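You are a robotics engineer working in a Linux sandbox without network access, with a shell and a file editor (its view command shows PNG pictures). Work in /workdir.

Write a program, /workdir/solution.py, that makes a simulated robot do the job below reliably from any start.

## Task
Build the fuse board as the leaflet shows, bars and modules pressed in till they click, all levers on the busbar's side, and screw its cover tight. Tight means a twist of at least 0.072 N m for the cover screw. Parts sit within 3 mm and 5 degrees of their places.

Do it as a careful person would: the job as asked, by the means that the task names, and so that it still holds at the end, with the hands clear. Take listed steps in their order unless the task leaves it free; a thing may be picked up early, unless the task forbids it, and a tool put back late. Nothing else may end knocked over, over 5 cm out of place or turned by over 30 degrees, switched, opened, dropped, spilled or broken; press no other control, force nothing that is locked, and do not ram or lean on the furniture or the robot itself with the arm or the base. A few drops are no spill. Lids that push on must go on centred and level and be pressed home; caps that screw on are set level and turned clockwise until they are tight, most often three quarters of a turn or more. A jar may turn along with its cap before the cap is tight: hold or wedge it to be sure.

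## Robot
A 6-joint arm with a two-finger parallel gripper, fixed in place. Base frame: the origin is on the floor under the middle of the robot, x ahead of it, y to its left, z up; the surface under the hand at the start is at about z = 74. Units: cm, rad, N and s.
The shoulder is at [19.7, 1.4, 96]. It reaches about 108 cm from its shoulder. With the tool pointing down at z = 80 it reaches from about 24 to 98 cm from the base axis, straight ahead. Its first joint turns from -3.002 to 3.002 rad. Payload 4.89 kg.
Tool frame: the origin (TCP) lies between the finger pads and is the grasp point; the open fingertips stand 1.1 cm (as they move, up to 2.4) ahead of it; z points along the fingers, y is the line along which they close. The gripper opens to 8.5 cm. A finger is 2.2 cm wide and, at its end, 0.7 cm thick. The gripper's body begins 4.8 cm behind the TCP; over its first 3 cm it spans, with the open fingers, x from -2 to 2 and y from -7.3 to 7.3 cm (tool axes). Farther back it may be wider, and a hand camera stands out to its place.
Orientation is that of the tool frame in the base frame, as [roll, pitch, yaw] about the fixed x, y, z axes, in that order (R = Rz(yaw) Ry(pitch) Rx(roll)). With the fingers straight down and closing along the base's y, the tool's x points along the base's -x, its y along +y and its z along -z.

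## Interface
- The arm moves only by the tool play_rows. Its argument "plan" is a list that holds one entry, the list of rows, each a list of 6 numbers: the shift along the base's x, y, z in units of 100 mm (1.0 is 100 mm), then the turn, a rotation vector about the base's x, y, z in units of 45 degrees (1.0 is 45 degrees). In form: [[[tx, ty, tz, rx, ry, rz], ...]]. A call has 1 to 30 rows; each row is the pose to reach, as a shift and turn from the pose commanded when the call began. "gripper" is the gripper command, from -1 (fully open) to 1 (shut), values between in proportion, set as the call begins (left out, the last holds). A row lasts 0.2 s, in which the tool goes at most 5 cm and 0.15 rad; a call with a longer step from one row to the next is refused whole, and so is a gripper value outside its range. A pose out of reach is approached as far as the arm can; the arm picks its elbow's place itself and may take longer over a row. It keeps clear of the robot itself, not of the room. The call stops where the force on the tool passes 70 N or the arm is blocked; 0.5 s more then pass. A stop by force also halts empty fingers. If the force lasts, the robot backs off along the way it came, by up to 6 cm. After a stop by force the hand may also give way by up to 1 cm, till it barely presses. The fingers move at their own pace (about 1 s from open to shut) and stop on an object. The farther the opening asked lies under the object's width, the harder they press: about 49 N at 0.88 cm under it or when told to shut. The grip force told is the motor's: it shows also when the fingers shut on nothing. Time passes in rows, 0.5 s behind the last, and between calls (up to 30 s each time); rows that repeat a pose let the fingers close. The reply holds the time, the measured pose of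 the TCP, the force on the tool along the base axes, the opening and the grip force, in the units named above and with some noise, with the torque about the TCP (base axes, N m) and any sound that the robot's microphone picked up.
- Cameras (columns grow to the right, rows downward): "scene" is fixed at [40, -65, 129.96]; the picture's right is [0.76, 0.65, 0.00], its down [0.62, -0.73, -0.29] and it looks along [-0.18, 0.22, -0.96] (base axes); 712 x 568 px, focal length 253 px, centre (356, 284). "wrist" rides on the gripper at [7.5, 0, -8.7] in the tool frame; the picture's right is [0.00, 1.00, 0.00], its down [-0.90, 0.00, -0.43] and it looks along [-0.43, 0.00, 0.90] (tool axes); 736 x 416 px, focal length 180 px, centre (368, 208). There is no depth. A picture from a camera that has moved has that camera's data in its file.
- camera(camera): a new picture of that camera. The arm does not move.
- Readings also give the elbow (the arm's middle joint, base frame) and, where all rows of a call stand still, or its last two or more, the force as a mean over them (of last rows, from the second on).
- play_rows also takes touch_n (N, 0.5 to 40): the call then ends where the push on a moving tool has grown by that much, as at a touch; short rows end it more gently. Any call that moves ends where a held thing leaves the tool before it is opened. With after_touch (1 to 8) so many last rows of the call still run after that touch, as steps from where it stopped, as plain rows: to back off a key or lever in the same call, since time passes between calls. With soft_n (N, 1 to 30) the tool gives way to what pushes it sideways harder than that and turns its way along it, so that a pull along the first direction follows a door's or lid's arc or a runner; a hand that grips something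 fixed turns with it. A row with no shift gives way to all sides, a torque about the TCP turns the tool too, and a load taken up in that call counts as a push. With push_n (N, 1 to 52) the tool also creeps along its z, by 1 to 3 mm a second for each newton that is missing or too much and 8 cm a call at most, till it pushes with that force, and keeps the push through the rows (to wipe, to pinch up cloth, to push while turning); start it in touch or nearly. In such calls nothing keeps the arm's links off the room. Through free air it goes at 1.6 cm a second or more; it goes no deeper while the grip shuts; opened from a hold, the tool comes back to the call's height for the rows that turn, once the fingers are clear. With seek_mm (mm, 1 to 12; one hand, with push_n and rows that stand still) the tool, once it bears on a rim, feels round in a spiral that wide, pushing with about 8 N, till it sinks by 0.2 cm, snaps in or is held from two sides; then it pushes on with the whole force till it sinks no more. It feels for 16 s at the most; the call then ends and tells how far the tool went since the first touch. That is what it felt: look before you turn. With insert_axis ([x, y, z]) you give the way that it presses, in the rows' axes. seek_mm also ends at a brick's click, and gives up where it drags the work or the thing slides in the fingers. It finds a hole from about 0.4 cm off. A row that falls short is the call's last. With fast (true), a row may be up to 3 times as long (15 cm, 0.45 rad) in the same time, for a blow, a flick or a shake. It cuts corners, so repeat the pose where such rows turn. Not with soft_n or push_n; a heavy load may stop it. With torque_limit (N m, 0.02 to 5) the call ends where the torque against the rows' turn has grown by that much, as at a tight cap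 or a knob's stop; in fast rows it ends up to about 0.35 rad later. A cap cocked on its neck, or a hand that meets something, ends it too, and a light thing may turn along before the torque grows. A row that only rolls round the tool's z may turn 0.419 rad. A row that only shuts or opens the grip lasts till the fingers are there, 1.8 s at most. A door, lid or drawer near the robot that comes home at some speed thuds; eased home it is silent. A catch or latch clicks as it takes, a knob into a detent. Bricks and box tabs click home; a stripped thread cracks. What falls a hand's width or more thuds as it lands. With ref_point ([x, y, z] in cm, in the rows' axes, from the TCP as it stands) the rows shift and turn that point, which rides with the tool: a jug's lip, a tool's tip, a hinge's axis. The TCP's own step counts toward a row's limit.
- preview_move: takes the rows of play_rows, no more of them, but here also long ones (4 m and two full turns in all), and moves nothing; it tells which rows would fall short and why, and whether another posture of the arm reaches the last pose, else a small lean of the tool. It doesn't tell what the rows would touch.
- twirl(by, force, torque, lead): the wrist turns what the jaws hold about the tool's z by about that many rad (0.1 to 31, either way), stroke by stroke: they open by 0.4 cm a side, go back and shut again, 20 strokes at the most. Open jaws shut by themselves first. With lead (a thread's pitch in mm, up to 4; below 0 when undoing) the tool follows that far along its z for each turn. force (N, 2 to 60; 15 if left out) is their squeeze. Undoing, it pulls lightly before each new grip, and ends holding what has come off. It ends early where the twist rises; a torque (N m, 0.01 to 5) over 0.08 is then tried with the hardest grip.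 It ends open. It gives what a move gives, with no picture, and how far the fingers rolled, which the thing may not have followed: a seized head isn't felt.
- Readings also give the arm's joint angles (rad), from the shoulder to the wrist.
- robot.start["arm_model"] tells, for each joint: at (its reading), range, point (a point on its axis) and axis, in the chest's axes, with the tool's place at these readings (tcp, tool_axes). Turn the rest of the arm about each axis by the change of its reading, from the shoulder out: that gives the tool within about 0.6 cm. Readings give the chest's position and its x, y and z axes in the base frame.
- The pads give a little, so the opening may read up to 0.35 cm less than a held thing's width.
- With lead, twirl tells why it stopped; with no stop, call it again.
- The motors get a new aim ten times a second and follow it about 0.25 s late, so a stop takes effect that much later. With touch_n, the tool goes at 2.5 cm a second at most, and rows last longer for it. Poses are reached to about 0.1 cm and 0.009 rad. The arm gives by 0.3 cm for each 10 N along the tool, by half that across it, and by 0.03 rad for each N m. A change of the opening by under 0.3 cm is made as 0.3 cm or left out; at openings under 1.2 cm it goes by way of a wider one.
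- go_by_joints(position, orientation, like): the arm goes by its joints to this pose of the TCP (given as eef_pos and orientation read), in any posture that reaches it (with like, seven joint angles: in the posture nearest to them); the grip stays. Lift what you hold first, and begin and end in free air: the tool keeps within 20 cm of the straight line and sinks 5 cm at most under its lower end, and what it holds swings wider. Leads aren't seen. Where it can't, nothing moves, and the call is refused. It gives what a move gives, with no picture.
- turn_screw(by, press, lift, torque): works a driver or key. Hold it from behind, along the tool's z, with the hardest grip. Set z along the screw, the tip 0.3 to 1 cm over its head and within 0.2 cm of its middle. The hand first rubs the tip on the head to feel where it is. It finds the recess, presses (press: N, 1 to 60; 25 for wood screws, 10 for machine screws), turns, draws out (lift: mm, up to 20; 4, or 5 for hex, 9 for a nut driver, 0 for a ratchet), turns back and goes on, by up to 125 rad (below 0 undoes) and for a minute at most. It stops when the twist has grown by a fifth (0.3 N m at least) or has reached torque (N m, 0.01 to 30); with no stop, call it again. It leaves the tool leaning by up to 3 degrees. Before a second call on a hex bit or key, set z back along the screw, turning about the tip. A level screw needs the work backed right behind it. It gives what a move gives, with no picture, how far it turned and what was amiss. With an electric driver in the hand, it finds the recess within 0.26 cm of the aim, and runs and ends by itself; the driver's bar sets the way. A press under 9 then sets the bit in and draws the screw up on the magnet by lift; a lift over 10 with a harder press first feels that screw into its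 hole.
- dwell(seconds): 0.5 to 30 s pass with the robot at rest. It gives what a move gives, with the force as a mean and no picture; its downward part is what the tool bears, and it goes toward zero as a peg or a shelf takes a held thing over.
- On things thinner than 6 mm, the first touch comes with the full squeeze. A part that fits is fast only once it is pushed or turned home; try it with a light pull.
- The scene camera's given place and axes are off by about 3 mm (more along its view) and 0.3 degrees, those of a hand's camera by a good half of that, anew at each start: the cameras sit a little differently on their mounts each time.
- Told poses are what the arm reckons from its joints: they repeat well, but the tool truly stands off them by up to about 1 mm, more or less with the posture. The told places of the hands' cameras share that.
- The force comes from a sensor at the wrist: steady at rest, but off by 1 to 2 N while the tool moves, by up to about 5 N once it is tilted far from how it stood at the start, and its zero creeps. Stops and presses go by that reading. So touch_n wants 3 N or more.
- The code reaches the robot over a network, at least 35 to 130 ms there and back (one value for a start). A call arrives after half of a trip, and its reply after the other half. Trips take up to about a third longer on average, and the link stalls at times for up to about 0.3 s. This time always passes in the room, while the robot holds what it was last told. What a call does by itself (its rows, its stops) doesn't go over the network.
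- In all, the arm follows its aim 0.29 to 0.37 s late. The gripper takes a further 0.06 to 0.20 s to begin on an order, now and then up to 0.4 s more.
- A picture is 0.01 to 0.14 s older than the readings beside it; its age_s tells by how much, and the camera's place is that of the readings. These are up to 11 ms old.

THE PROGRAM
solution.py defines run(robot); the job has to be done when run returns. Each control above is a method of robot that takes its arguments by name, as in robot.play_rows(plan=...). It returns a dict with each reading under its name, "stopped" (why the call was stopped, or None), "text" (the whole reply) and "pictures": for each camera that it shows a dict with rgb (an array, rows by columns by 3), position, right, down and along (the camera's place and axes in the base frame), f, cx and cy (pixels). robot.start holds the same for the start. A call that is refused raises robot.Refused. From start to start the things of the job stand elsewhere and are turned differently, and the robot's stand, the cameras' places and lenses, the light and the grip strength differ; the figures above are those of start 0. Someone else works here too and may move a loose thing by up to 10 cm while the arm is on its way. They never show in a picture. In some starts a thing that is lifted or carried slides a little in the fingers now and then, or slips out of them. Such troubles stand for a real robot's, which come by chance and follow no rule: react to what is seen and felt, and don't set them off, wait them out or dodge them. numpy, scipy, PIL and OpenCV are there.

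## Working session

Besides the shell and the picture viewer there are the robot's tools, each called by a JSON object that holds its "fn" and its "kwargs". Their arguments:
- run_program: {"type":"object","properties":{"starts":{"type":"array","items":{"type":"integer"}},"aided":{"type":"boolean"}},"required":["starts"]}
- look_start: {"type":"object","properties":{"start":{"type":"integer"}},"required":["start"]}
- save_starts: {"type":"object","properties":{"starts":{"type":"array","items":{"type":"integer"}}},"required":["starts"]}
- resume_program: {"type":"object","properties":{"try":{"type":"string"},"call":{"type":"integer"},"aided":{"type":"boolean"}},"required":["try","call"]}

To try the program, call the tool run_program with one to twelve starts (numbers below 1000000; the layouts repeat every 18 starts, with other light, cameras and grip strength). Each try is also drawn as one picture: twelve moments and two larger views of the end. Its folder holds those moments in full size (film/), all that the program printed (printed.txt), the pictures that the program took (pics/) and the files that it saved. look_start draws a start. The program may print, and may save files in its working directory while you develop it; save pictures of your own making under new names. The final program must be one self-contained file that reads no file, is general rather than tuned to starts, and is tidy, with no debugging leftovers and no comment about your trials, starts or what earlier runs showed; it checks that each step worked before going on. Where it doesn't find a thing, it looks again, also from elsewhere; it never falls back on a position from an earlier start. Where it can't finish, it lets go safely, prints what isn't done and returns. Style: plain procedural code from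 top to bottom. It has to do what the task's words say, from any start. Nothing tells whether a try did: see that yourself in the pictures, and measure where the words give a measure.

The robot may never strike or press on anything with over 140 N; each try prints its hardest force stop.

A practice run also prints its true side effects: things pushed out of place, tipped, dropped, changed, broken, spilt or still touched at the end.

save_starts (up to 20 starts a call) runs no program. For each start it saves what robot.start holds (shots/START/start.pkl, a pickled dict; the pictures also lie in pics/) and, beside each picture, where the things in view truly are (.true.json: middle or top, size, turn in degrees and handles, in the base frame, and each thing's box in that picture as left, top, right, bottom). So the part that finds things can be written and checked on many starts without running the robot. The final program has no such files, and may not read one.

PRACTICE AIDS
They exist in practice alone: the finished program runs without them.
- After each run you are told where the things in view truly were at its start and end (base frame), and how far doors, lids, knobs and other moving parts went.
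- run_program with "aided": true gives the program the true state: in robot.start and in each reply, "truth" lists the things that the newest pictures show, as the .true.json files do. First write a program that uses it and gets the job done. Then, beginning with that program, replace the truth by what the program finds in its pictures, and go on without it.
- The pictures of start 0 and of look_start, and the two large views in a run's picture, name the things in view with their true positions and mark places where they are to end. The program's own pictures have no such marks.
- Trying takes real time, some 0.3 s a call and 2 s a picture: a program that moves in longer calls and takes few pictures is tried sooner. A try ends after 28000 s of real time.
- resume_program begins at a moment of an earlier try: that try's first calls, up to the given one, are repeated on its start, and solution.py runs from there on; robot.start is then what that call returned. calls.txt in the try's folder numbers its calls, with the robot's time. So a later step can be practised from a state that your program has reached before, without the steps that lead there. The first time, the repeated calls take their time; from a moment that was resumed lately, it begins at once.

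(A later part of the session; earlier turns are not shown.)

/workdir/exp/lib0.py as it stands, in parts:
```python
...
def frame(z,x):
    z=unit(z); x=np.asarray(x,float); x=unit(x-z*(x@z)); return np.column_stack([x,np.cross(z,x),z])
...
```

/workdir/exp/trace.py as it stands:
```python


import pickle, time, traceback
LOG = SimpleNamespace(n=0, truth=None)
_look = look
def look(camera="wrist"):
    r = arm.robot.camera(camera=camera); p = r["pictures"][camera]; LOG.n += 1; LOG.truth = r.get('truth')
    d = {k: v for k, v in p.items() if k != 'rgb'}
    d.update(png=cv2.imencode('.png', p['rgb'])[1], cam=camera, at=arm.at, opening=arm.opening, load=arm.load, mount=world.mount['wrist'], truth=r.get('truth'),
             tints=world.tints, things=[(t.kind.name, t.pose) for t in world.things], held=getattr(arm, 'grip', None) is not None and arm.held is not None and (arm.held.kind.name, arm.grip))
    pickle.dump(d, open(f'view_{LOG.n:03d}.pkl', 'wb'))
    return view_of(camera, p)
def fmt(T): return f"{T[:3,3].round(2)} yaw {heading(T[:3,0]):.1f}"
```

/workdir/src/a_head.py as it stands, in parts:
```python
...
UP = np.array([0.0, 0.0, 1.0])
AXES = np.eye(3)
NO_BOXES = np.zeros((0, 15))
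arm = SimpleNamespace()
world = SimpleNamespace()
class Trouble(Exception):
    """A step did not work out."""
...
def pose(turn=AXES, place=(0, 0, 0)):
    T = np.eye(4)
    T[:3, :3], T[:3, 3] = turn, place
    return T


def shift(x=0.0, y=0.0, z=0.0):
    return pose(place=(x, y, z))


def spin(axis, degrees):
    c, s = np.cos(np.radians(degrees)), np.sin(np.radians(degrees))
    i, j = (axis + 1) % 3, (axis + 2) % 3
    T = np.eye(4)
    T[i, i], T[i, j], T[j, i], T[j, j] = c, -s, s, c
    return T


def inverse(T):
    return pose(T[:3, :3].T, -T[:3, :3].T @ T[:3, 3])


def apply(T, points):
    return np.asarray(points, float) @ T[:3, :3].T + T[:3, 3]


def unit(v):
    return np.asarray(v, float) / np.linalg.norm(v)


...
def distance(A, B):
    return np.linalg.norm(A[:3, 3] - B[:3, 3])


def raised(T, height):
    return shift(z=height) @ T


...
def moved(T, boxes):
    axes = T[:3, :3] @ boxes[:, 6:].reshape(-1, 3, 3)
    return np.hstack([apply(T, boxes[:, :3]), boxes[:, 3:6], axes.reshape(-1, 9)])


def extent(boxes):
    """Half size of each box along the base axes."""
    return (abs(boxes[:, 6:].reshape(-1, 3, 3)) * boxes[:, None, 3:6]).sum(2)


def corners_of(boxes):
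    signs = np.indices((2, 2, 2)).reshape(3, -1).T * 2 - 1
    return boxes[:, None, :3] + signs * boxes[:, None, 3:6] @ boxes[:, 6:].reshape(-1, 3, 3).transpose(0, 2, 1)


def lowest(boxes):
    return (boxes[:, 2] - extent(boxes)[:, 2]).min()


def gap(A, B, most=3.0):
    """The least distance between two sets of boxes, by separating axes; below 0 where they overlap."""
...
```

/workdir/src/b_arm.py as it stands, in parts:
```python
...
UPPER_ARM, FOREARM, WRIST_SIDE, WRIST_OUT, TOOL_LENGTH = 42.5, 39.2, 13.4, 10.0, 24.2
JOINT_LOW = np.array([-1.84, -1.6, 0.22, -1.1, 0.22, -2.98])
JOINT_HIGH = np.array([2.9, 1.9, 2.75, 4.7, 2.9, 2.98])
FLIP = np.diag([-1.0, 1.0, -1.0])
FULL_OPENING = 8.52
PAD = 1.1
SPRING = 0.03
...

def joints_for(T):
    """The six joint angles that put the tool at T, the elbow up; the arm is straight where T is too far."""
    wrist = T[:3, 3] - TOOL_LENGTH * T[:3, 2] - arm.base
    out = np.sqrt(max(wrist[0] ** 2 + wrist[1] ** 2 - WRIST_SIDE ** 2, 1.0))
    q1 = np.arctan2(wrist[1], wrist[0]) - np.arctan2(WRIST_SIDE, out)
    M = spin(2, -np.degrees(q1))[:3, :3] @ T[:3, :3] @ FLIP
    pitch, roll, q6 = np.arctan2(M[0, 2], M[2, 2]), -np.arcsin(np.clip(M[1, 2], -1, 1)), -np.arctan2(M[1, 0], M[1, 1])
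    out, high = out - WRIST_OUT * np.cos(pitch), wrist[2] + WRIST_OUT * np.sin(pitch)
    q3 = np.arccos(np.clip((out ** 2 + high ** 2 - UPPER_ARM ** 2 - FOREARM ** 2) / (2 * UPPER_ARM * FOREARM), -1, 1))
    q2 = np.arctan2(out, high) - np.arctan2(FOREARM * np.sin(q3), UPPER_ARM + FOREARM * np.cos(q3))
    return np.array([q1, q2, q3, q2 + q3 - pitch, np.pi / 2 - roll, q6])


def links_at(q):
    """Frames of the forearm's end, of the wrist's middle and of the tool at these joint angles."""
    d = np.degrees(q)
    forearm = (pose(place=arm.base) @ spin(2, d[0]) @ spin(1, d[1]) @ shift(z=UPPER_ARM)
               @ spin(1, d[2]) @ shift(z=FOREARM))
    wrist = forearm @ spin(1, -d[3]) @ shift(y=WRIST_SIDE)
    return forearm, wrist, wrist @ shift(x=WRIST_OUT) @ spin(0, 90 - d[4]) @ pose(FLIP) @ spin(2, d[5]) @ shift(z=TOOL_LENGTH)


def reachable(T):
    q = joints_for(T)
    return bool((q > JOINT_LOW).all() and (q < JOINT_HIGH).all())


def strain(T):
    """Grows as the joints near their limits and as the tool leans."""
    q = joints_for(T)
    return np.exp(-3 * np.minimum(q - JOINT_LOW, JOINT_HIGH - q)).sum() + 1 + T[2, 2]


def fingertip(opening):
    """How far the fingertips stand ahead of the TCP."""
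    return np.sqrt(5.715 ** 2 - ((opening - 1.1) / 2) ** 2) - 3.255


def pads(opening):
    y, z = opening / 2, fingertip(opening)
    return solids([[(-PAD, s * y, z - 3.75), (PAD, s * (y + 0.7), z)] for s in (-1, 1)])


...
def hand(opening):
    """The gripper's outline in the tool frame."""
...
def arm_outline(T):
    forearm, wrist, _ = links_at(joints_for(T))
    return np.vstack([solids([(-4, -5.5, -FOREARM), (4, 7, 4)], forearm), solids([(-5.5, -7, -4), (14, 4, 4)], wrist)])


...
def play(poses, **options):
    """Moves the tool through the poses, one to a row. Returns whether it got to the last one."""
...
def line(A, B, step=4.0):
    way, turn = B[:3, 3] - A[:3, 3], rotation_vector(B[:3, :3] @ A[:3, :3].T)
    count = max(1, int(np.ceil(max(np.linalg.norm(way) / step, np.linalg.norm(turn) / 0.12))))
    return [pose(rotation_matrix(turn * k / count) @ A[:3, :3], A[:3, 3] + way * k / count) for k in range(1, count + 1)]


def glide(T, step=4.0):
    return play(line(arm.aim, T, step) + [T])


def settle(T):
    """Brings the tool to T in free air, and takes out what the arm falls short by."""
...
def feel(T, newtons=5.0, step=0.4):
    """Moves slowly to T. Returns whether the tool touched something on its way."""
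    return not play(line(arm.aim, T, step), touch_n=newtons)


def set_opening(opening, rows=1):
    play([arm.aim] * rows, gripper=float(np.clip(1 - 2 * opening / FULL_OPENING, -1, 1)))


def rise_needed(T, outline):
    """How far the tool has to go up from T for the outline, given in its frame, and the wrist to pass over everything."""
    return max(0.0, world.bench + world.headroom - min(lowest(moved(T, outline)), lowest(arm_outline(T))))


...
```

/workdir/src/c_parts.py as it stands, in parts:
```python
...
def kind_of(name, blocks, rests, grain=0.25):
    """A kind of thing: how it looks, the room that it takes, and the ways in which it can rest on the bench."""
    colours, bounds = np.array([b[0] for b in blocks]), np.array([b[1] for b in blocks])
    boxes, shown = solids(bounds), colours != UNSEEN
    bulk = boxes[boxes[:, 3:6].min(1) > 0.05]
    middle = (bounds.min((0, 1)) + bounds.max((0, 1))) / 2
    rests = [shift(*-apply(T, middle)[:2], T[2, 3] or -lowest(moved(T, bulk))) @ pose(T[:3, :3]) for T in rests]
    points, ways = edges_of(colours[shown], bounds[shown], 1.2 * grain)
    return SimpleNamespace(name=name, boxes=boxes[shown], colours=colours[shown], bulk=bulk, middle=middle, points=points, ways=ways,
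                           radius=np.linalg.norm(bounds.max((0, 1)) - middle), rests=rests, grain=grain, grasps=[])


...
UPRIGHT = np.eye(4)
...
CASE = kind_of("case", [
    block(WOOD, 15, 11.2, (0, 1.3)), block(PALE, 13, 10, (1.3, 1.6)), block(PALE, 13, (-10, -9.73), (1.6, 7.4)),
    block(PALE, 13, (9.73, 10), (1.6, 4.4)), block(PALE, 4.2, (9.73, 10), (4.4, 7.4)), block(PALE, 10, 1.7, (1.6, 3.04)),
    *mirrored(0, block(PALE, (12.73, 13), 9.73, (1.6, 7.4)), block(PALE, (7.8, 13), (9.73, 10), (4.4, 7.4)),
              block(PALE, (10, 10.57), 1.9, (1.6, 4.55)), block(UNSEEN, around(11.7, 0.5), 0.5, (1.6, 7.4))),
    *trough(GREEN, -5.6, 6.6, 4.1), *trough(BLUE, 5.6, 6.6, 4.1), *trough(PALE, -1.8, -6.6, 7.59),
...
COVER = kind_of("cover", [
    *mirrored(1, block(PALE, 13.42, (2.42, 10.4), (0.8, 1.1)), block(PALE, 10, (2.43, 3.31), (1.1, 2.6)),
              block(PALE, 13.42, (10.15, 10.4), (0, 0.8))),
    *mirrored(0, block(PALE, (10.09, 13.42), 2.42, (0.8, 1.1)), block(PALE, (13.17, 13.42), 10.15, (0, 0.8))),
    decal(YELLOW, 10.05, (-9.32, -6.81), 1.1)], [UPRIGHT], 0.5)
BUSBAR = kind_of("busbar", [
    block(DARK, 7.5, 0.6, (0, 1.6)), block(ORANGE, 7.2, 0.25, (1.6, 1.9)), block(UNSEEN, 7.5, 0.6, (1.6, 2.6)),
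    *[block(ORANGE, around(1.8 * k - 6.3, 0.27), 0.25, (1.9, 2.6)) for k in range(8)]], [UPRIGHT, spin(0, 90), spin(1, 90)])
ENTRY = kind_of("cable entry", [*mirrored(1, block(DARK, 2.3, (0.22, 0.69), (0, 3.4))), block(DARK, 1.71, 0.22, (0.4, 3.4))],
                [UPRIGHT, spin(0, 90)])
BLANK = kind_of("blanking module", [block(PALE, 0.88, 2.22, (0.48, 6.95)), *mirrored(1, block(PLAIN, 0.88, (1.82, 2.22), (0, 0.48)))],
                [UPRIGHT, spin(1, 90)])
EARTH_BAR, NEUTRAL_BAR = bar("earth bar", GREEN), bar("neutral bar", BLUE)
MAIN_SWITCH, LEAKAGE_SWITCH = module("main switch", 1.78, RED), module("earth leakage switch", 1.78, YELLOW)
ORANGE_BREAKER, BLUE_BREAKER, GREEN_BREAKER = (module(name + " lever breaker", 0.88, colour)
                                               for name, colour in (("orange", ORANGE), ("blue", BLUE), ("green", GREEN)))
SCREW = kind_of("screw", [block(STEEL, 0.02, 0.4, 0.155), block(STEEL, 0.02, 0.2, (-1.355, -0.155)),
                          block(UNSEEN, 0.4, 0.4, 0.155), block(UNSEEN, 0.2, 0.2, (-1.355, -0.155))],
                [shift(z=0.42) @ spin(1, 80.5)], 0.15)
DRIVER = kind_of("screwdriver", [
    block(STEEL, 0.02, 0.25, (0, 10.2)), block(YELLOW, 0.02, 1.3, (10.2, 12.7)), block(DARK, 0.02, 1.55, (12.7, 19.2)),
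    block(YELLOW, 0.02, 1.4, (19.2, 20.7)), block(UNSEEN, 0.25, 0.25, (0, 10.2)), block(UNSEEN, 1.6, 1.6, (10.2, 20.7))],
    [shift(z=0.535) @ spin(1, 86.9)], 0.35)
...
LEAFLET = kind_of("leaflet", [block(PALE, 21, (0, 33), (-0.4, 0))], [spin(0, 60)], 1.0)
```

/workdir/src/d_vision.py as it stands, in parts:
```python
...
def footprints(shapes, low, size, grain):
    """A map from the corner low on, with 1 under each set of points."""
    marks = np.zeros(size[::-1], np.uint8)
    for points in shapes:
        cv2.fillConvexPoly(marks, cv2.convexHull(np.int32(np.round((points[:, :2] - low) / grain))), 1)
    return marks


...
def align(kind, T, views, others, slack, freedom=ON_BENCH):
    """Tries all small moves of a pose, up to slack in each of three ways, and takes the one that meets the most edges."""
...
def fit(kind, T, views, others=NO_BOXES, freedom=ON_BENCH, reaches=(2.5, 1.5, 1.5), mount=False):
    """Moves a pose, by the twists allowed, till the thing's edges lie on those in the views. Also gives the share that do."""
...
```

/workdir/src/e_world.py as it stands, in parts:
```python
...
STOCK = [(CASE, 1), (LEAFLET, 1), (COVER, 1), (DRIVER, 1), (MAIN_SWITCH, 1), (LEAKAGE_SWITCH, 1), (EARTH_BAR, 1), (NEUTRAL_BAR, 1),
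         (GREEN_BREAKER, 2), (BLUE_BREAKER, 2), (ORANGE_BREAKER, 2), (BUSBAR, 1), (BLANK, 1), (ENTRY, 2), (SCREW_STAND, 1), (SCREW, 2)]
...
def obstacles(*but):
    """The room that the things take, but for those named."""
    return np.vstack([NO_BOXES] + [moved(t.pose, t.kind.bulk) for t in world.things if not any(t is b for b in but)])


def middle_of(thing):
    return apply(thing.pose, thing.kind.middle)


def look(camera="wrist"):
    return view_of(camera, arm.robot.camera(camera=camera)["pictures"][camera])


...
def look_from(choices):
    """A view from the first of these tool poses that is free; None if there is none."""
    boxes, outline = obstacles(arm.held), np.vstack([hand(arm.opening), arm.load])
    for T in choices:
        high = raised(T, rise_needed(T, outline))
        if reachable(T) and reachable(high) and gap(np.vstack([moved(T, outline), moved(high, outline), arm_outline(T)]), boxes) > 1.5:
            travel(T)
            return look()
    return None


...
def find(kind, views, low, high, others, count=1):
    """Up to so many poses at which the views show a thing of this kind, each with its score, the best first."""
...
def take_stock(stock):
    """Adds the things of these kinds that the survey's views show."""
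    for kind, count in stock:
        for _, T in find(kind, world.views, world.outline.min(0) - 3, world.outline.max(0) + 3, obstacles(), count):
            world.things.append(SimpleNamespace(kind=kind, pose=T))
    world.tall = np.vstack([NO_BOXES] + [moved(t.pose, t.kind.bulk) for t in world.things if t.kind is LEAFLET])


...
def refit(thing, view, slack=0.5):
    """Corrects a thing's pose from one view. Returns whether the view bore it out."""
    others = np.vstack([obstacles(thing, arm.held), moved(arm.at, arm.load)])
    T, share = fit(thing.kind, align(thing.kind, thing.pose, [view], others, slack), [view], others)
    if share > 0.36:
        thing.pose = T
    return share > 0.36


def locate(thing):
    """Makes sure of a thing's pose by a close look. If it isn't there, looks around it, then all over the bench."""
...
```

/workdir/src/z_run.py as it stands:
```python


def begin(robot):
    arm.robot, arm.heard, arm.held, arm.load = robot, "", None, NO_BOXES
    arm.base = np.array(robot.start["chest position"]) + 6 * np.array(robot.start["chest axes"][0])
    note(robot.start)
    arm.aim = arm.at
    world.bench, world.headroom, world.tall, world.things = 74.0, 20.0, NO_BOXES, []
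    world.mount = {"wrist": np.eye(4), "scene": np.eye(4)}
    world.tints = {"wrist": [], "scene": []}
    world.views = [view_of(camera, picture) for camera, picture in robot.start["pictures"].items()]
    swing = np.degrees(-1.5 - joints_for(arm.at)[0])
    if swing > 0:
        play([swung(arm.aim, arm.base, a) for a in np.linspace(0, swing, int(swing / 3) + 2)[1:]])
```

View /workdir/v/o.png

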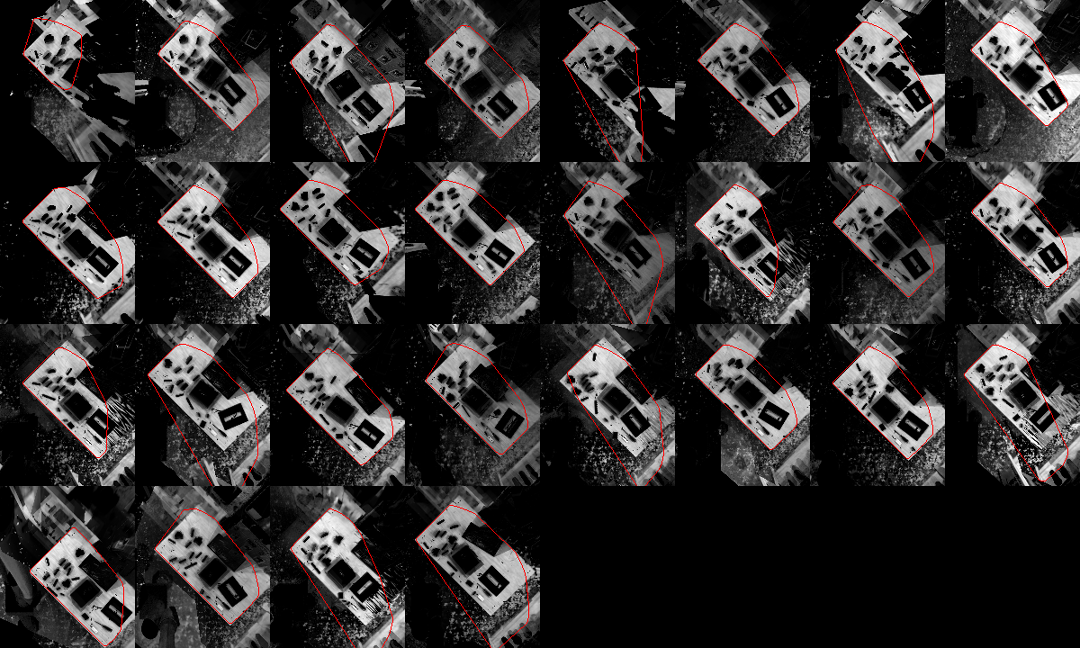

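```bash
cd /workdir && python - <<'E'
s=open('src/b_arm.py').read()
a=s.index('def joints_for'); b=s.index('def links_at')
s=s[:a]+'''def joints_for(T):
    """The six joint angles that put the tool at T (one pose or many), the elbow up; the arm is straight where T is too far."""
    x, y, z = np.moveaxis(T[..., :3, 3] - TOOL_LENGTH * T[..., :3, 2] - arm.base, -1, 0)
    out = np.sqrt(np.maximum(x ** 2 + y ** 2 - WRIST_SIDE ** 2, 1.0))
    q1 = np.arctan2(y, x) - np.arctan2(WRIST_SIDE, out)
    R = np.moveaxis(T[..., :3, :3] @ FLIP, (-2, -1), (0, 1))
    ahead, aside = np.cos(q1) * R[0] + np.sin(q1) * R[1], np.cos(q1) * R[1] - np.sin(q1) * R[0]
    pitch, roll, q6 = np.arctan2(ahead[2], R[2, 2]), -np.arcsin(np.clip(aside[2], -1, 1)), -np.arctan2(aside[0], aside[1])
    out, high = out - WRIST_OUT * np.cos(pitch), z + WRIST_OUT * np.sin(pitch)
    q3 = np.arccos(np.clip((out ** 2 + high ** 2 - UPPER_ARM ** 2 - FOREARM ** 2) / (2 * UPPER_ARM * FOREARM), -1, 1))
    q2 = np.arctan2(out, high) - np.arctan2(FOREARM * np.sin(q3), UPPER_ARM + FOREARM * np.cos(q3))
    return np.stack([q1, q2, q3, q2 + q3 - pitch, np.pi / 2 - roll, q6], -1)


'''+s[b:]
a=s.index('def reachable'); b=s.index('def fingertip')
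s=s[:a]+'''def reachable(T):
    q = joints_for(T)
    return ((q > JOINT_LOW) & (q < JOINT_HIGH)).all(-1)


def strain(T):
    """Grows as the joints near their limits and as the tool leans."""
    q = joints_for(T)
    return np.exp(-3 * np.minimum(q - JOINT_LOW, JOINT_HIGH - q)).sum(-1) + 1 + T[..., 2, 2]


'''+s[b:]
a=s.index('def rise_needed')
s=s[:a]+'''def grasping_outline():
    """The hand with what it holds, in the tool frame."""
    return np.vstack([hand(arm.opening), arm.load])


def above(T, outline, level):
    """T raised till the outline, given in the tool frame, and the wrist are over the level."""
    return raised(T, max(0.0, level - min(lowest(moved(T, outline)), lowest(arm_outline(T)))))


def hover(T):
    """T raised till the hand and its load pass over everything."""
    return above(T, grasping_outline(), free_level())


def route(A, B):
    """Poses from A up over everything, across by the joints, and down to B."""
    outline, level = grasping_outline(), free_level()
    tall = np.vstack([NO_BOXES] + [moved(t.pose, t.kind.bulk) for t in world.things if t.kind is LEAFLET])

    def inside(T):
        for _ in range(20):
            if joints_for(T)[2] > JOINT_LOW[2] and gap(np.vstack([moved(T, outline), arm_outline(T)]), tall) >= 3:
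                break
            T = shift(*1.5 * unit((arm.base - T[:3, 3]) * (1, 1, 0))) @ T
        return T

    first, last = above(A, outline, level), above(B, outline, level)
    start, end = joints_for(first), joints_for(last)
    count = int(np.ceil(abs(end - start).max() / 0.1))
    corners = [inside(above(links_at(start + (end - start) * k / count)[2], outline, level)) for k in range(1, count)]
    poses = []
    for corner in [first, first] + corners + [last, last, B]:
        poses += line(poses[-1] if poses else A, corner)
    return poses


def travel(T):
    """Takes the tool and its load to T by way of free air."""
    if not play(route(arm.aim, T)):
        raise Trouble("the arm was stopped on its way: " + str(arm.reply["stopped"] or "out of reach"))
    arm.aim = arm.at
'''
open('src/b_arm.py','w').write(s)

s=open('src/c_parts.py').read()
s=s.replace("return SimpleNamespace(name=name, boxes=","return SimpleNamespace(name=name, blocks=blocks, boxes=")
s=s.replace("""    return SimpleNamespace(name=name, blocks=blocks, boxes=boxes[shown], colours=colours[shown], bulk=bulk, middle=middle, points=points, ways=ways,
                           radius=np.linalg.norm(bounds.max((0, 1)) - middle), rests=rests, grain=grain, grasps=[])""",
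"""    return SimpleNamespace(name=name, blocks=blocks, boxes=boxes[shown], colours=colours[shown], bulk=bulk, points=points, ways=ways,
                           middle=middle, radius=np.linalg.norm(bounds.max((0, 1)) - middle), rests=rests, grain=grain, grasps=[])""")
open('src/c_parts.py','w').write(s)

s=open('src/e_world.py').read()
s=s.replace('''    """The room that the things take, but for those named."""
    return np.vstack([NO_BOXES] + [moved(t.pose, t.kind.bulk) for t in world.things if not any(t is b for b in but)])
''','''    """The room that the things on the bench take, but for those named."""
    return np.vstack([NO_BOXES] + [moved(t.pose, t.kind.bulk) for t in world.things if not any(t is b for b in (arm.held, *but))])


def free_level():
    """The height over which there is nothing but the leaflet."""
    boxes = obstacles(*[t for t in world.things if t.kind is LEAFLET])
    return max([world.bench + world.headroom, *(boxes[:, 2] + extent(boxes)[:, 2] + 1.5)])
''')
s=s.replace('''    boxes, outline = obstacles(arm.held), np.vstack([hand(arm.opening), arm.load])
    for T in choices:
        high = raised(T, rise_needed(T, outline))
''','''    boxes, outline = obstacles(), grasping_outline()
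    for T in choices:
        high = hover(T)
''')
s=s.replace("obstacles(thing, arm.held)","obstacles(thing)")
s=s.replace('''        for _, T in find(kind, world.views, world.outline.min(0) - 3, world.outline.max(0) + 3, obstacles(), count):
            world.things.append(SimpleNamespace(kind=kind, pose=T))
    world.tall = np.vstack([NO_BOXES] + [moved(t.pose, t.kind.bulk) for t in world.things if t.kind is LEAFLET])
''','''        for score, T in find(kind, world.views, world.outline.min(0) - 3, world.outline.max(0) + 3, obstacles(), count):
            world.things.append(SimpleNamespace(kind=kind, pose=T, score=score))
''')
open('src/e_world.py','w').write(s)
s=open('src/z_run.py').read()
s=s.replace("world.bench, world.headroom, world.tall, world.things = 74.0, 20.0, NO_BOXES, []","world.bench, world.headroom, world.things = 74.0, 20.0, []")
open('src/z_run.py','w').write(s)
E
cat > src/f_plan.py <<'E'


# ---------------------------------------------------------------- choosing grasps and places

TRANSFER_COST = 3.0


def add_grasp(kind, T, width, cost, final, lean, grope=False):
    """Lists a tool pose in the thing's frame as a grasp, with the rests in which it keeps the hand off the bench."""
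    opening = min(width + 1.6, FULL_OPENING)
    if gap(moved(T, hand(opening)), kind.bulk) < 0.05:
        return
    rests = [-(rest @ T)[2, 2] > np.cos(np.radians(lean + 0.5))
             and all(lowest(moved(rest @ T, hand(w)[:2])) > 0 and lowest(moved(rest @ T, hand(w)[2:])) > 0.25 for w in (width, opening))
             and lowest(moved(rest @ T, hand(width)[2:7])) > 0.8 for rest in kind.rests]
    if any(rests):
        kind.grasps.append(SimpleNamespace(pose=T, width=width, cost=cost, final=final, rests=rests, grope=grope))


def add_grasps(kind, axis, width, centre, angles=range(0, 360, 15), floor=None, cost=0.0, final=False, lean=66):
    """Grasps that close along one of the thing's axes on the centre, coming from the angles given about that axis.
    The fingertips stop short of the bench in each rest, and of the floor, a height on the thing."""
    for angle in angles:
        back = spin(axis, angle)[:3, 1 if axis == 2 else 2]
        limits = [(rest[2, :3], 0.15 - rest[2, 3]) for rest in kind.rests if rest[2, :3] @ back > 0.3] + [(UP, floor)] * bool(floor)
        for y in (AXES[axis], -AXES[axis]):
            x, tip = np.cross(back, y), centre - 0.9 * back
            for up, level in limits:
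                tip = tip + up * max(0, level + PAD * abs(x @ up) - tip @ up)
            T = pose(np.column_stack([x, y, -back]), tip + back * fingertip(width))
            add_grasp(kind, T, width, cost + final * abs(angle) / 15, final, lean)


def list_grasps():
    """All the ways in which each kind of thing may be held. The final ones are those that can fit it."""
    for kind in (MAIN_SWITCH, LEAKAGE_SWITCH, ORANGE_BREAKER, BLUE_BREAKER, GREEN_BREAKER, BLANK):
        width = 2 * kind.bulk[0, 3]
        for aside in (0,) if width > 2 else (-0.5, 0.5) if kind is BLANK else (-0.5,):
            add_grasps(kind, 1, 4.44, (aside, 0, 5.9), [0], 5.0, final=True)
        add_grasps(kind, 1, 4.44, (0, 0, 4.0 if kind is BLANK else 5.6), floor=None if kind is BLANK else 4.85)
        add_grasps(kind, 0, width, (0, 0, 4.5))
    for kind in (EARTH_BAR, NEUTRAL_BAR):
        add_grasps(kind, 1, 0.9, (0, 0, 2.45), [0], 1.55, final=True)
        add_grasps(kind, 0, 8.0, (0, 0, 0.9), cost=0.5)
        add_grasps(kind, 1, 1.2, (0, 0, 0.9))
        add_grasps(kind, 2, 2.4, (0, 0, 1.2))
    add_grasps(BUSBAR, 1, 1.2, (0, 0, 1.6), [0], 0.75, final=True, lean=90)
    add_grasps(BUSBAR, 1, 1.2, (0, 0, 0.9))
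    add_grasps(BUSBAR, 2, 2.6, (0, 0, 1.3))
    add_grasps(ENTRY, 1, 1.38, (0, 0, 2.5), [0], 1.6, final=True)
    add_grasps(ENTRY, 1, 1.38, (0, 0, 1.9))
    add_grasps(ENTRY, 0, 4.6, (0, 0, 1.7))
    add_grasps(COVER, 1, 6.62, (0, 0, 2.0), range(-45, 46, 15), 1.3, final=True)
    add_grasps(DRIVER, 1, 3.26, (0, 0, 15.0), range(-135, -44, 15))
    add_grasps(DRIVER, 1, 3.26, (0, 0, 16.7), [-31], final=True)
    lying = SCREW.rests[0]
    for lean, turn in [(58, 180), (52, 180), (64, 180), (0, 0), (0, 180), (25, 0), (25, 180), (45, 0), (45, 180), (-25, 0), (-25, 180)]:
        corner = shift(lying[0, 3] + 0.05 * (lean > 50), 0, 0.04) @ spin(2, turn) @ spin(1, -lean) @ spin(0, 180)
        T = inverse(lying) @ corner @ shift(PAD * np.clip(lean / 45, -1, 1), 0, -fingertip(0.8))
        add_grasp(SCREW, T, 0.8, abs(lean - 58) / 12 * (lean > 50), lean > 50, 66, grope=True)


def spots_for(thing, shun):
    """The roomiest free places on the bench, away from a point to shun if there is one, and a cost for each."""
    low, size = arm.base[:2] - (20, 100), (120, 200)
    x, y = np.meshgrid(np.arange(size[0]) + low[0], np.arange(size[1]) + low[1])
    room = distance_transform_edt(footprints(corners_of(obstacles(thing)), low, size, 1.0) == 0)
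    inside, radius = distance_transform_edt(footprints([world.outline], low, size, 1.0)), np.hypot(x - arm.base[0], y - arm.base[1])
    cost = 0.15 * np.maximum(12 - room, 0) + 0.15 * np.maximum(12 - inside, 0) + 0.03 * abs(radius - 66)
    cost[(room < 2.5) | (inside < 5) | (radius > 90)] = np.inf
    if shun is not None:
        cost[np.hypot(x - shun[0], y - shun[1]) < 18] = np.inf
    spots = []
    while len(spots) < 24 and np.isfinite(cost.min()):
        best = np.unravel_index(cost.argmin(), cost.shape)
        spots.append((shift(x[best], y[best], world.bench), cost[best]))
        cost[np.hypot(x - x[best], y - y[best]) < 5.5] = np.inf
    return spots


def rest_of(thing):
    return int(np.argmax([rest[2, :3] @ thing.pose[2, :3] for rest in thing.kind.rests]))


def room_for_hand(T, width, others):
    """The clearance of the hand and arm at T, and the opening that the fingers have room for."""
    links = np.vstack([arm_outline(T), arm_outline(above(T, hand(width), world.bench + world.headroom))])
    room = min(gap(moved(T, hand(width)), others), gap(links, others) - 1, lowest(links) - world.bench - 1)
    for opening in np.minimum([width + 1.6, width + 0.9], FULL_OPENING):
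        opened = gap(moved(T, hand(opening)), others)
        if opened > 0.5:
            break
    return min(room, opened), opening


def room_for_thing(kind, T, others):
    boxes = moved(T, kind.bulk)
    return min(gap(boxes, others), *[cv2.pointPolygonTest(world.outline, tuple(p), True) - 1 for p in boxes[:, :2]])


def plan(thing, goals=(), fitting=False, shun=None):
    """The first transfer of the cheapest way to bring a thing to one of the goals, setting it down and taking it anew as needed.
    Without goals, any free place away from the point to shun will do. Gives None if there is no way."""
    kind, others = thing.kind, obstacles(thing)
    usable, final = np.array([g.rests for g in kind.grasps]).T, np.array([g.final for g in kind.grasps])
    rows = [(thing.pose, usable[rest_of(thing)], 0.0)] + [(T, final if fitting else usable[0], 0.0) for T in goals]
    rows += [(spot @ spin(2, yaw) @ rest, usable[k], price) for spot, price in spots_for(thing, shun)
             for k, rest in enumerate(kind.rests) for yaw in range(0, 360, 15) if goals or k == rest_of(thing)]
    places, allowed, prices = map(np.array, zip(*rows))
    tools = places[:, None] @ np.array([g.pose for g in kind.grasps])
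    lifted = tools.copy()
    lifted[..., 2, 3] += np.maximum(world.bench + world.headroom + 1 - places[:, 2:3, 3], 4)
    cost = strain(tools) + prices[:, None] / 2 + [g.cost for g in kind.grasps] + world.whim * world.dice.random(allowed.shape)
    cost[~(allowed & reachable(tools) & reachable(lifted))] = np.inf
    ends, openings = np.arange(1, 1 + len(goals) if goals else len(places)), {}
    while True:
        to_go = np.full(len(places), np.inf)
        to_go[ends] = 0
        for _ in range(4):
            holding = (cost + to_go[:, None]).min(0)
            to_go = np.minimum(to_go, (cost + holding).min(1) + TRANSFER_COST)
        if np.isinf(to_go[0]):
            return None
        path, place = [], 0
        while to_go[place] > 0:
            grasp = (cost[place] + holding).argmin()
            path += [(place, grasp), (place := (cost[:, grasp] + to_go).argmin(), grasp)]
        unchecked = [pair for pair in path if pair not in openings]
        if not unchecked:
            return SimpleNamespace(grasp=kind.grasps[path[0][1]], opening=openings[path[0]], place=places[path[1][0]],
                                   release=openings[path[1]], last=len(path) == 2)
        for place, grasp in unchecked:
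            room, openings[place, grasp] = room_for_hand(tools[place, grasp], kind.grasps[grasp].width, others)
            if fitting and place in ends:
                cost[place, grasp] += np.inf if room < 0.1 else 0
            else:
                cost[place, grasp] += np.inf if room < 0.3 else 1.2 * max(0, 1.5 - room)
            if place > len(goals) and room_for_thing(kind, places[place], others) < 1.5:
                cost[place] = np.inf
E
cat > src/g_moves.py <<'E'


# ---------------------------------------------------------------- picking up and setting down

def hold(thing, grip):
    """Notes what the hand holds, if anything, and its pose in the tool frame."""
    arm.held, arm.grip, arm.load = thing, grip, moved(grip, thing.kind.bulk) if thing else NO_BOXES


def height_over(T):
    return arm.at[2, 3] - T[2, 3]


def pick(thing, grasp, opening):
    """Takes a thing off the bench, after a last look at it."""
    set_opening(FULL_OPENING)
    travel(hover(thing.pose @ grasp.pose))
    expected = thing.pose
    if not refit(thing, look()) or distance(expected, thing.pose) > 0.6:
        raise Trouble(f"the {thing.kind.name} is no longer where it was seen")
    T = thing.pose @ grasp.pose
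    set_opening(opening)
    settle(raised(T, height_over(T)))
    if not feel(raised(T, 1.8)):
        settle(raised(T, 1.8))
        if feel(raised(T, 0.4 if grasp.grope else 0), 4, 0.2):
            arm.aim = arm.at
        elif not grasp.grope:
            settle(T)
        elif feel(raised(T, -0.4), 3, 0.05):
            settle(raised(arm.at, 0.06))
    if abs(height_over(T)) > 0.35:
        raise Trouble(f"the fingers did not get down beside the {thing.kind.name}")
    x, _, z = np.zeros(3) if grasp.grope else apply(inverse(arm.at), T[:3, 3])
    set_opening(0, 3)
    if not -0.45 < arm.opening - grasp.width < 0.2:
        set_opening(opening, 2)
        raise Trouble(f"the fingers missed the {thing.kind.name}")
    hold(thing, shift(x, 0, z) @ inverse(grasp.pose))
    arm.width, arm.back = arm.opening, SimpleNamespace(place=thing.pose, release=opening)
    glide(raised(arm.aim, 2), 0.5)
    check_hold()


def still_held():
    return arm.held is not None and arm.opening > 0.5 * arm.width


def check_hold():
    if not still_held():
        raise Trouble(f"the {arm.held.kind.name} slipped out of the fingers")


def check_grip(view):
    """Corrects the pose of the held thing in the fingers, if the view shows that it slid."""
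    check_hold()
    kind, T, (x, y, z) = arm.held.kind, arm.at @ arm.grip, arm.at[:3, :3].T
    freedom = np.array([np.r_[x, 0, 0, 0], np.r_[z, 0, 0, 0], np.r_[0, 0, 0, y]])
    before = fit(kind, T, [view], freedom=0 * freedom, reaches=(1.5,))[1]
    slid, share = max((fit(kind, start, [view], freedom=freedom) for start in (T, align(kind, T, [view], NO_BOXES, 1.0, freedom))),
                      key=lambda found: found[1])
    if share > max(before + 0.15, 0.36):
        hold(arm.held, inverse(arm.at) @ slid)


def let_go(opening):
    """Takes the load off the fingers, opens them and lifts the hand clear."""
    play([arm.aim] * 2)
    set_opening(opening, 3)
    arm.held.pose = arm.at @ arm.grip
    hold(None, None)
    glide(raised(arm.aim, 2), 0.5)
    glide(hover(arm.aim))


def put(place, opening, anyway=False):
    """Sets the held thing down on the bench."""
    thing = arm.held
    travel(hover(place @ inverse(arm.grip)))
    check_grip(look())
    T = place @ inverse(arm.grip)
    settle(raised(T, height_over(T)))
    touched = feel(raised(T, 0.8)) or feel(raised(T, -0.6), 3, 0.08)
    check_hold()
    if not anyway and not (touched and height_over(T) < 0.8):
        raise Trouble(f"the {thing.kind.name} did not come down on the bench")
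    glide(raised(arm.aim, 0.05))
    let_go(opening)
    thing.pose = shift(*(thing.pose - place)[:2, 3]) @ place


def recover():
    """Gets the hand empty and clear after a trouble."""
    if still_held():
        try:
            glide(hover(arm.aim), 1.0)
            put(arm.back.place, arm.back.release, anyway=True)
        except Trouble as trouble:
            print(trouble)
    if still_held():
        feel(raised(arm.at, -30))
        let_go(arm.opening + 1.6)
    if arm.held:
        arm.held.pose = shift(*(apply(arm.at @ arm.grip, arm.held.kind.middle) - middle_of(arm.held))[:2]) @ arm.held.pose
        hold(None, None)
    glide(hover(arm.aim), 1.0)


def make_room(thing):
    """Moves the nearest loose part out of a thing's way."""
    place = middle_of(thing)
    parts = [t for t in world.things if t is not thing and t.kind.grasps and t.kind not in (DRIVER, COVER)]
    for part in sorted(parts, key=lambda t: np.linalg.norm(middle_of(t) - place))[:4]:
        locate(part)
        transfer = plan(part, shun=place)
        if transfer:
            pick(part, transfer.grasp, transfer.opening)
            put(transfer.place, transfer.release)
            locate(part)
            return
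    raise Trouble(f"there is no way to take the {thing.kind.name}")


def fetch(thing, goals, fitting):
    """Takes a thing up with a grasp that brings it to one of the goals, turning it over on the way as needed."""
    for _ in range(7):
        locate(thing)
        transfer = plan(thing, goals, fitting)
        if not transfer:
            make_room(thing)
            continue
        pick(thing, transfer.grasp, transfer.opening)
        if transfer.last:
            return transfer
        put(transfer.place, transfer.release)
    raise Trouble(f"the {thing.kind.name} could not be turned the right way")
E
cat > src/h_fit.py <<'E'


# ---------------------------------------------------------------- fitting the parts

def step_of(kind, place, turns=(0,), engaged=0.33, clicks=True, beside=0.0):
    """A part's place in the case, and the turns about it that are as good. Under the height engaged, its seat guides it.
    Down to the height beside, it keeps a little off its neighbour."""
    return SimpleNamespace(kind=kind, site=shift(*place), turns=turns, engaged=engaged, clicks=clicks, beside=beside)


EITHER_WAY = (0, 180)
COVER_TOP, SCREW_X = 7.7, 11.7
STEPS = [step_of(BUSBAR, (-1.8, -6.6, 3.25), EITHER_WAY),
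         step_of(NEUTRAL_BAR, (5.6, 6.6, 3.25), EITHER_WAY),
         step_of(EARTH_BAR, (-5.6, 6.6, 3.25), EITHER_WAY),
         *[step_of(ENTRY, (x, 9.865, 4.0), EITHER_WAY, 2.6, False) for x in (6, -6)],
         *[step_of(kind, (x + 0.03, 0, 2.5), beside=1.2) for kind, x in (
             (MAIN_SWITCH, 8.1), (LEAKAGE_SWITCH, 4.5), (ORANGE_BREAKER, 1.8), (ORANGE_BREAKER, 0), (BLUE_BREAKER, -1.8),
             (BLUE_BREAKER, -3.6), (GREEN_BREAKER, -5.4), (GREEN_BREAKER, -7.2))],
         step_of(BLANK, (-8.97, 0, 2.5), EITHER_WAY, beside=2.6),
         step_of(COVER, (0, 0, 6.6), engaged=0.5, clicks=False),
         *[step_of(SCREW, (x, 0, COVER_TOP + 0.85), range(0, 360, 15), 0.25, False) for x in (SCREW_X, -SCREW_X)]]
TAPS = sorted(((0.12 * i, 0.12 * j) for i in range(-2, 3) for j in range(-2, 3)), key=lambda o: np.hypot(1.1 * o[0], o[1]))


def along_case(T, x, y=0.0):
    return shift(*world.case.pose[:3, :2] @ (x, y)) @ T


def find_seat(step, T):
    """Lowers the held part towards the tool pose T. Where it lands on a rim, tries again a little to each side."""
    start = along_case(T, -0.25 * bool(step.beside))
    settle(raised(start, height_over(T)))
    height = max(step.beside, step.engaged + 1.0)
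    if feel(raised(start, height)):
        height = height_over(T) + 0.4
    for x, y in TAPS:
        glide(raised(arm.aim, height - height_over(T)), 0.5)
        settle(raised(along_case(T, x, y), height))
        touched = feel(raised(along_case(T, x, y), -0.3 * (step.kind is not SCREW)), 4, 0.1)
        check_hold()
        if not touched or height_over(T) < step.engaged:
            return
        height = height_over(T) + 0.35
    raise Trouble(f"the {step.kind.name} did not go into its place")


def press(most, depth, until_click):
    """Pushes down step by step, till the force is reached, the tool has gone down by depth or a click is heard; then eases off."""
    arm.heard, start = "", arm.at
    for _ in range(40):
        play([raised(arm.aim, -0.2)] * 3)
        if arm.force[2] - arm.unloaded[2] > most or -height_over(start) > depth or until_click and "snap" in arm.heard:
            break
    play([raised(arm.aim, -0.1)] * 2)
    glide(raised(arm.aim, max(0, arm.force[2] - arm.unloaded[2] - 3) * SPRING), 0.3)
    return "snap" in arm.heard


def thumb(step, T):
    """Presses a part home with the shut fingertips. Returns whether it clicked."""
    set_opening(0, 3)
    top = step.site @ shift(y=0.9 * bool(step.beside))
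    tips = apply(world.case.pose @ top, (0, 0, 2 * step.kind.middle[2] + 1.0))
    T = pose(T[:3, :3], np.r_[apply(world.case.pose @ top, (apply(inverse(world.case.pose @ top), T[:3, 3])[0], 0, 0))[:2], tips[2] + fingertip(0)])
    travel(T)
    arm.unloaded = arm.force
    clicked = feel(raised(T, -2.2), 4, 0.1) and press(52, 0.6, True)
    glide(hover(arm.aim), 1.0)
    return clicked


def install(thing, step):
    """Brings a part to its place in the case and presses it home."""
    case = world.case
    transfer = fetch(thing, [case.pose @ step.site @ spin(2, turn) for turn in step.turns], True)
    site = inverse(case.pose) @ transfer.place
    travel(hover(transfer.place @ inverse(arm.grip)))
    view = look()
    check_grip(view)
    if not refit(case, view):
        raise Trouble("the case is no longer where it was seen")
    T = case.pose @ site @ inverse(arm.grip)
    play([arm.aim] * 3)
    arm.unloaded = arm.force
    find_seat(step, T)
    if step.kind is SCREW:
        glide(raised(arm.aim, 0.04))
    else:
        clicked = press(45 if step.clicks else 15, step.engaged + 0.4, step.clicks)
        if not step.clicks and height_over(T) > 0.25:
            raise Trouble(f"the {step.kind.name} did not go all the way down")
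    let_go(transfer.release)
    if step.clicks and not clicked and not thumb(step, T):
        print(f"The {step.kind.name} is in its place, but was not heard to click.")
    world.things = [t for t in world.things if t is not thing]
    blocks = [(colour, bounds + step.site[:3, 3]) for colour, bounds in step.kind.blocks if step.kind is not SCREW]
    case.kind = kind_of("case", case.kind.blocks + blocks, [UPRIGHT], CASE.grain)
E
python - <<'E'
s=open('/workdir/src/z_run.py').read()
s=s.replace('arm.robot, arm.heard, arm.held, arm.load = robot, "", None, NO_BOXES','arm.robot, arm.heard = robot, ""\n    hold(None, None)\n    list_grasps()')
s=s.replace('    world.mount =','    world.whim, world.dice = 0.0, np.random.default_rng(0)\n    world.mount =')
open('/workdir/src/z_run.py','w').write(s)
E
cat > t9.py <<'E'
from dev import *
t=time.time(); list_grasps(); print(time.time()-t)
for k,_ in STOCK:
    if k.grasps: print(k.name,len(k.grasps),np.sum([g.rests for g in k.grasps],0),[ (g.rests) for g in k.grasps if g.final])
for g in SCREW.grasps: T=SCREW.rests[0]@g.pose; print(T[:3,2].round(2),T[:3,0].round(2),apply(inverse(g.pose),(0,0,0)).round(2), round(lowest(moved(T,pads(.8))),2),g.final)
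E
python t9.py; cat exp/r1.py >/dev/null; ./build.sh exp/trace.py exp/r1.py
```

```text
0.21596312522888184
cover 14 [14] [[np.True_], [np.True_], [np.True_], [np.True_], [np.True_], [np.True_], [np.True_], [np.True_], [np.True_], [np.True_], [np.True_], [np.True_], [np.True_], [np.True_]]
screwdriver 15 [15] [[np.True_]]
main switch 46 [38  9  9] [[np.True_, np.False_, np.False_], [np.True_, np.False_, np.False_]]
earth leakage switch 46 [38  9  9] [[np.True_, np.False_, np.False_], [np.True_, np.False_, np.False_]]
earth bar 62 [34 32] [[np.True_, np.False_], [np.True_, np.False_]]
neutral bar 62 [34 32] [[np.True_, np.False_], [np.True_, np.False_]]
green lever breaker 46 [38  9  9] [[np.True_, np.False_, np.False_], [np.True_, np.False_, np.False_]]
blue lever breaker 46 [38  9  9] [[np.True_, np.False_, np.False_], [np.True_, np.False_, np.False_]]
orange lever breaker 46 [38  9  9] [[np.True_, np.False_, np.False_], [np.True_, np.False_, np.False_]]
busbar 48 [18 16 25] [[np.True_, False, np.True_], [np.True_, False, False]]
blanking module 50 [38 16] [[np.True_, np.False_], [np.True_, np.False_], [np.True_, np.False_], [np.True_, np.False_]]
cable entry 46 [34 16] [[np.True_, np.False_], [np.True_, np.False_]]
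screw 7 [7] [[np.True_], [np.True_], [np.True_]]
[-0.85  0.   -0.53] [-0.53  0.    0.85] [-0.75  0.    2.3 ] 0.04 True
[-0.79  0.   -0.62] [-0.62  0.    0.79] [-0.77  0.    2.26] 0.04 True
[-0.9   0.   -0.44] [-0.44  0.    0.9 ] [-0.74  0.    2.34] 0.04 True
[ 0. -0. -1.] [ 1.  0. -0.] [0.   0.   2.08] 0.04 False
[ 0.  0. -1.] [-1.  0.  0.] [-0.    0.    2.08] 0.04 False
[ 0.71 -0.   -0.71] [0.71 0.   0.71] [-0.83  0.    2.19] 0.04 False
[-0.71  0.   -0.71] [-0.71  0.    0.71] [-0.83  0.    2.19] 0.04 False
```

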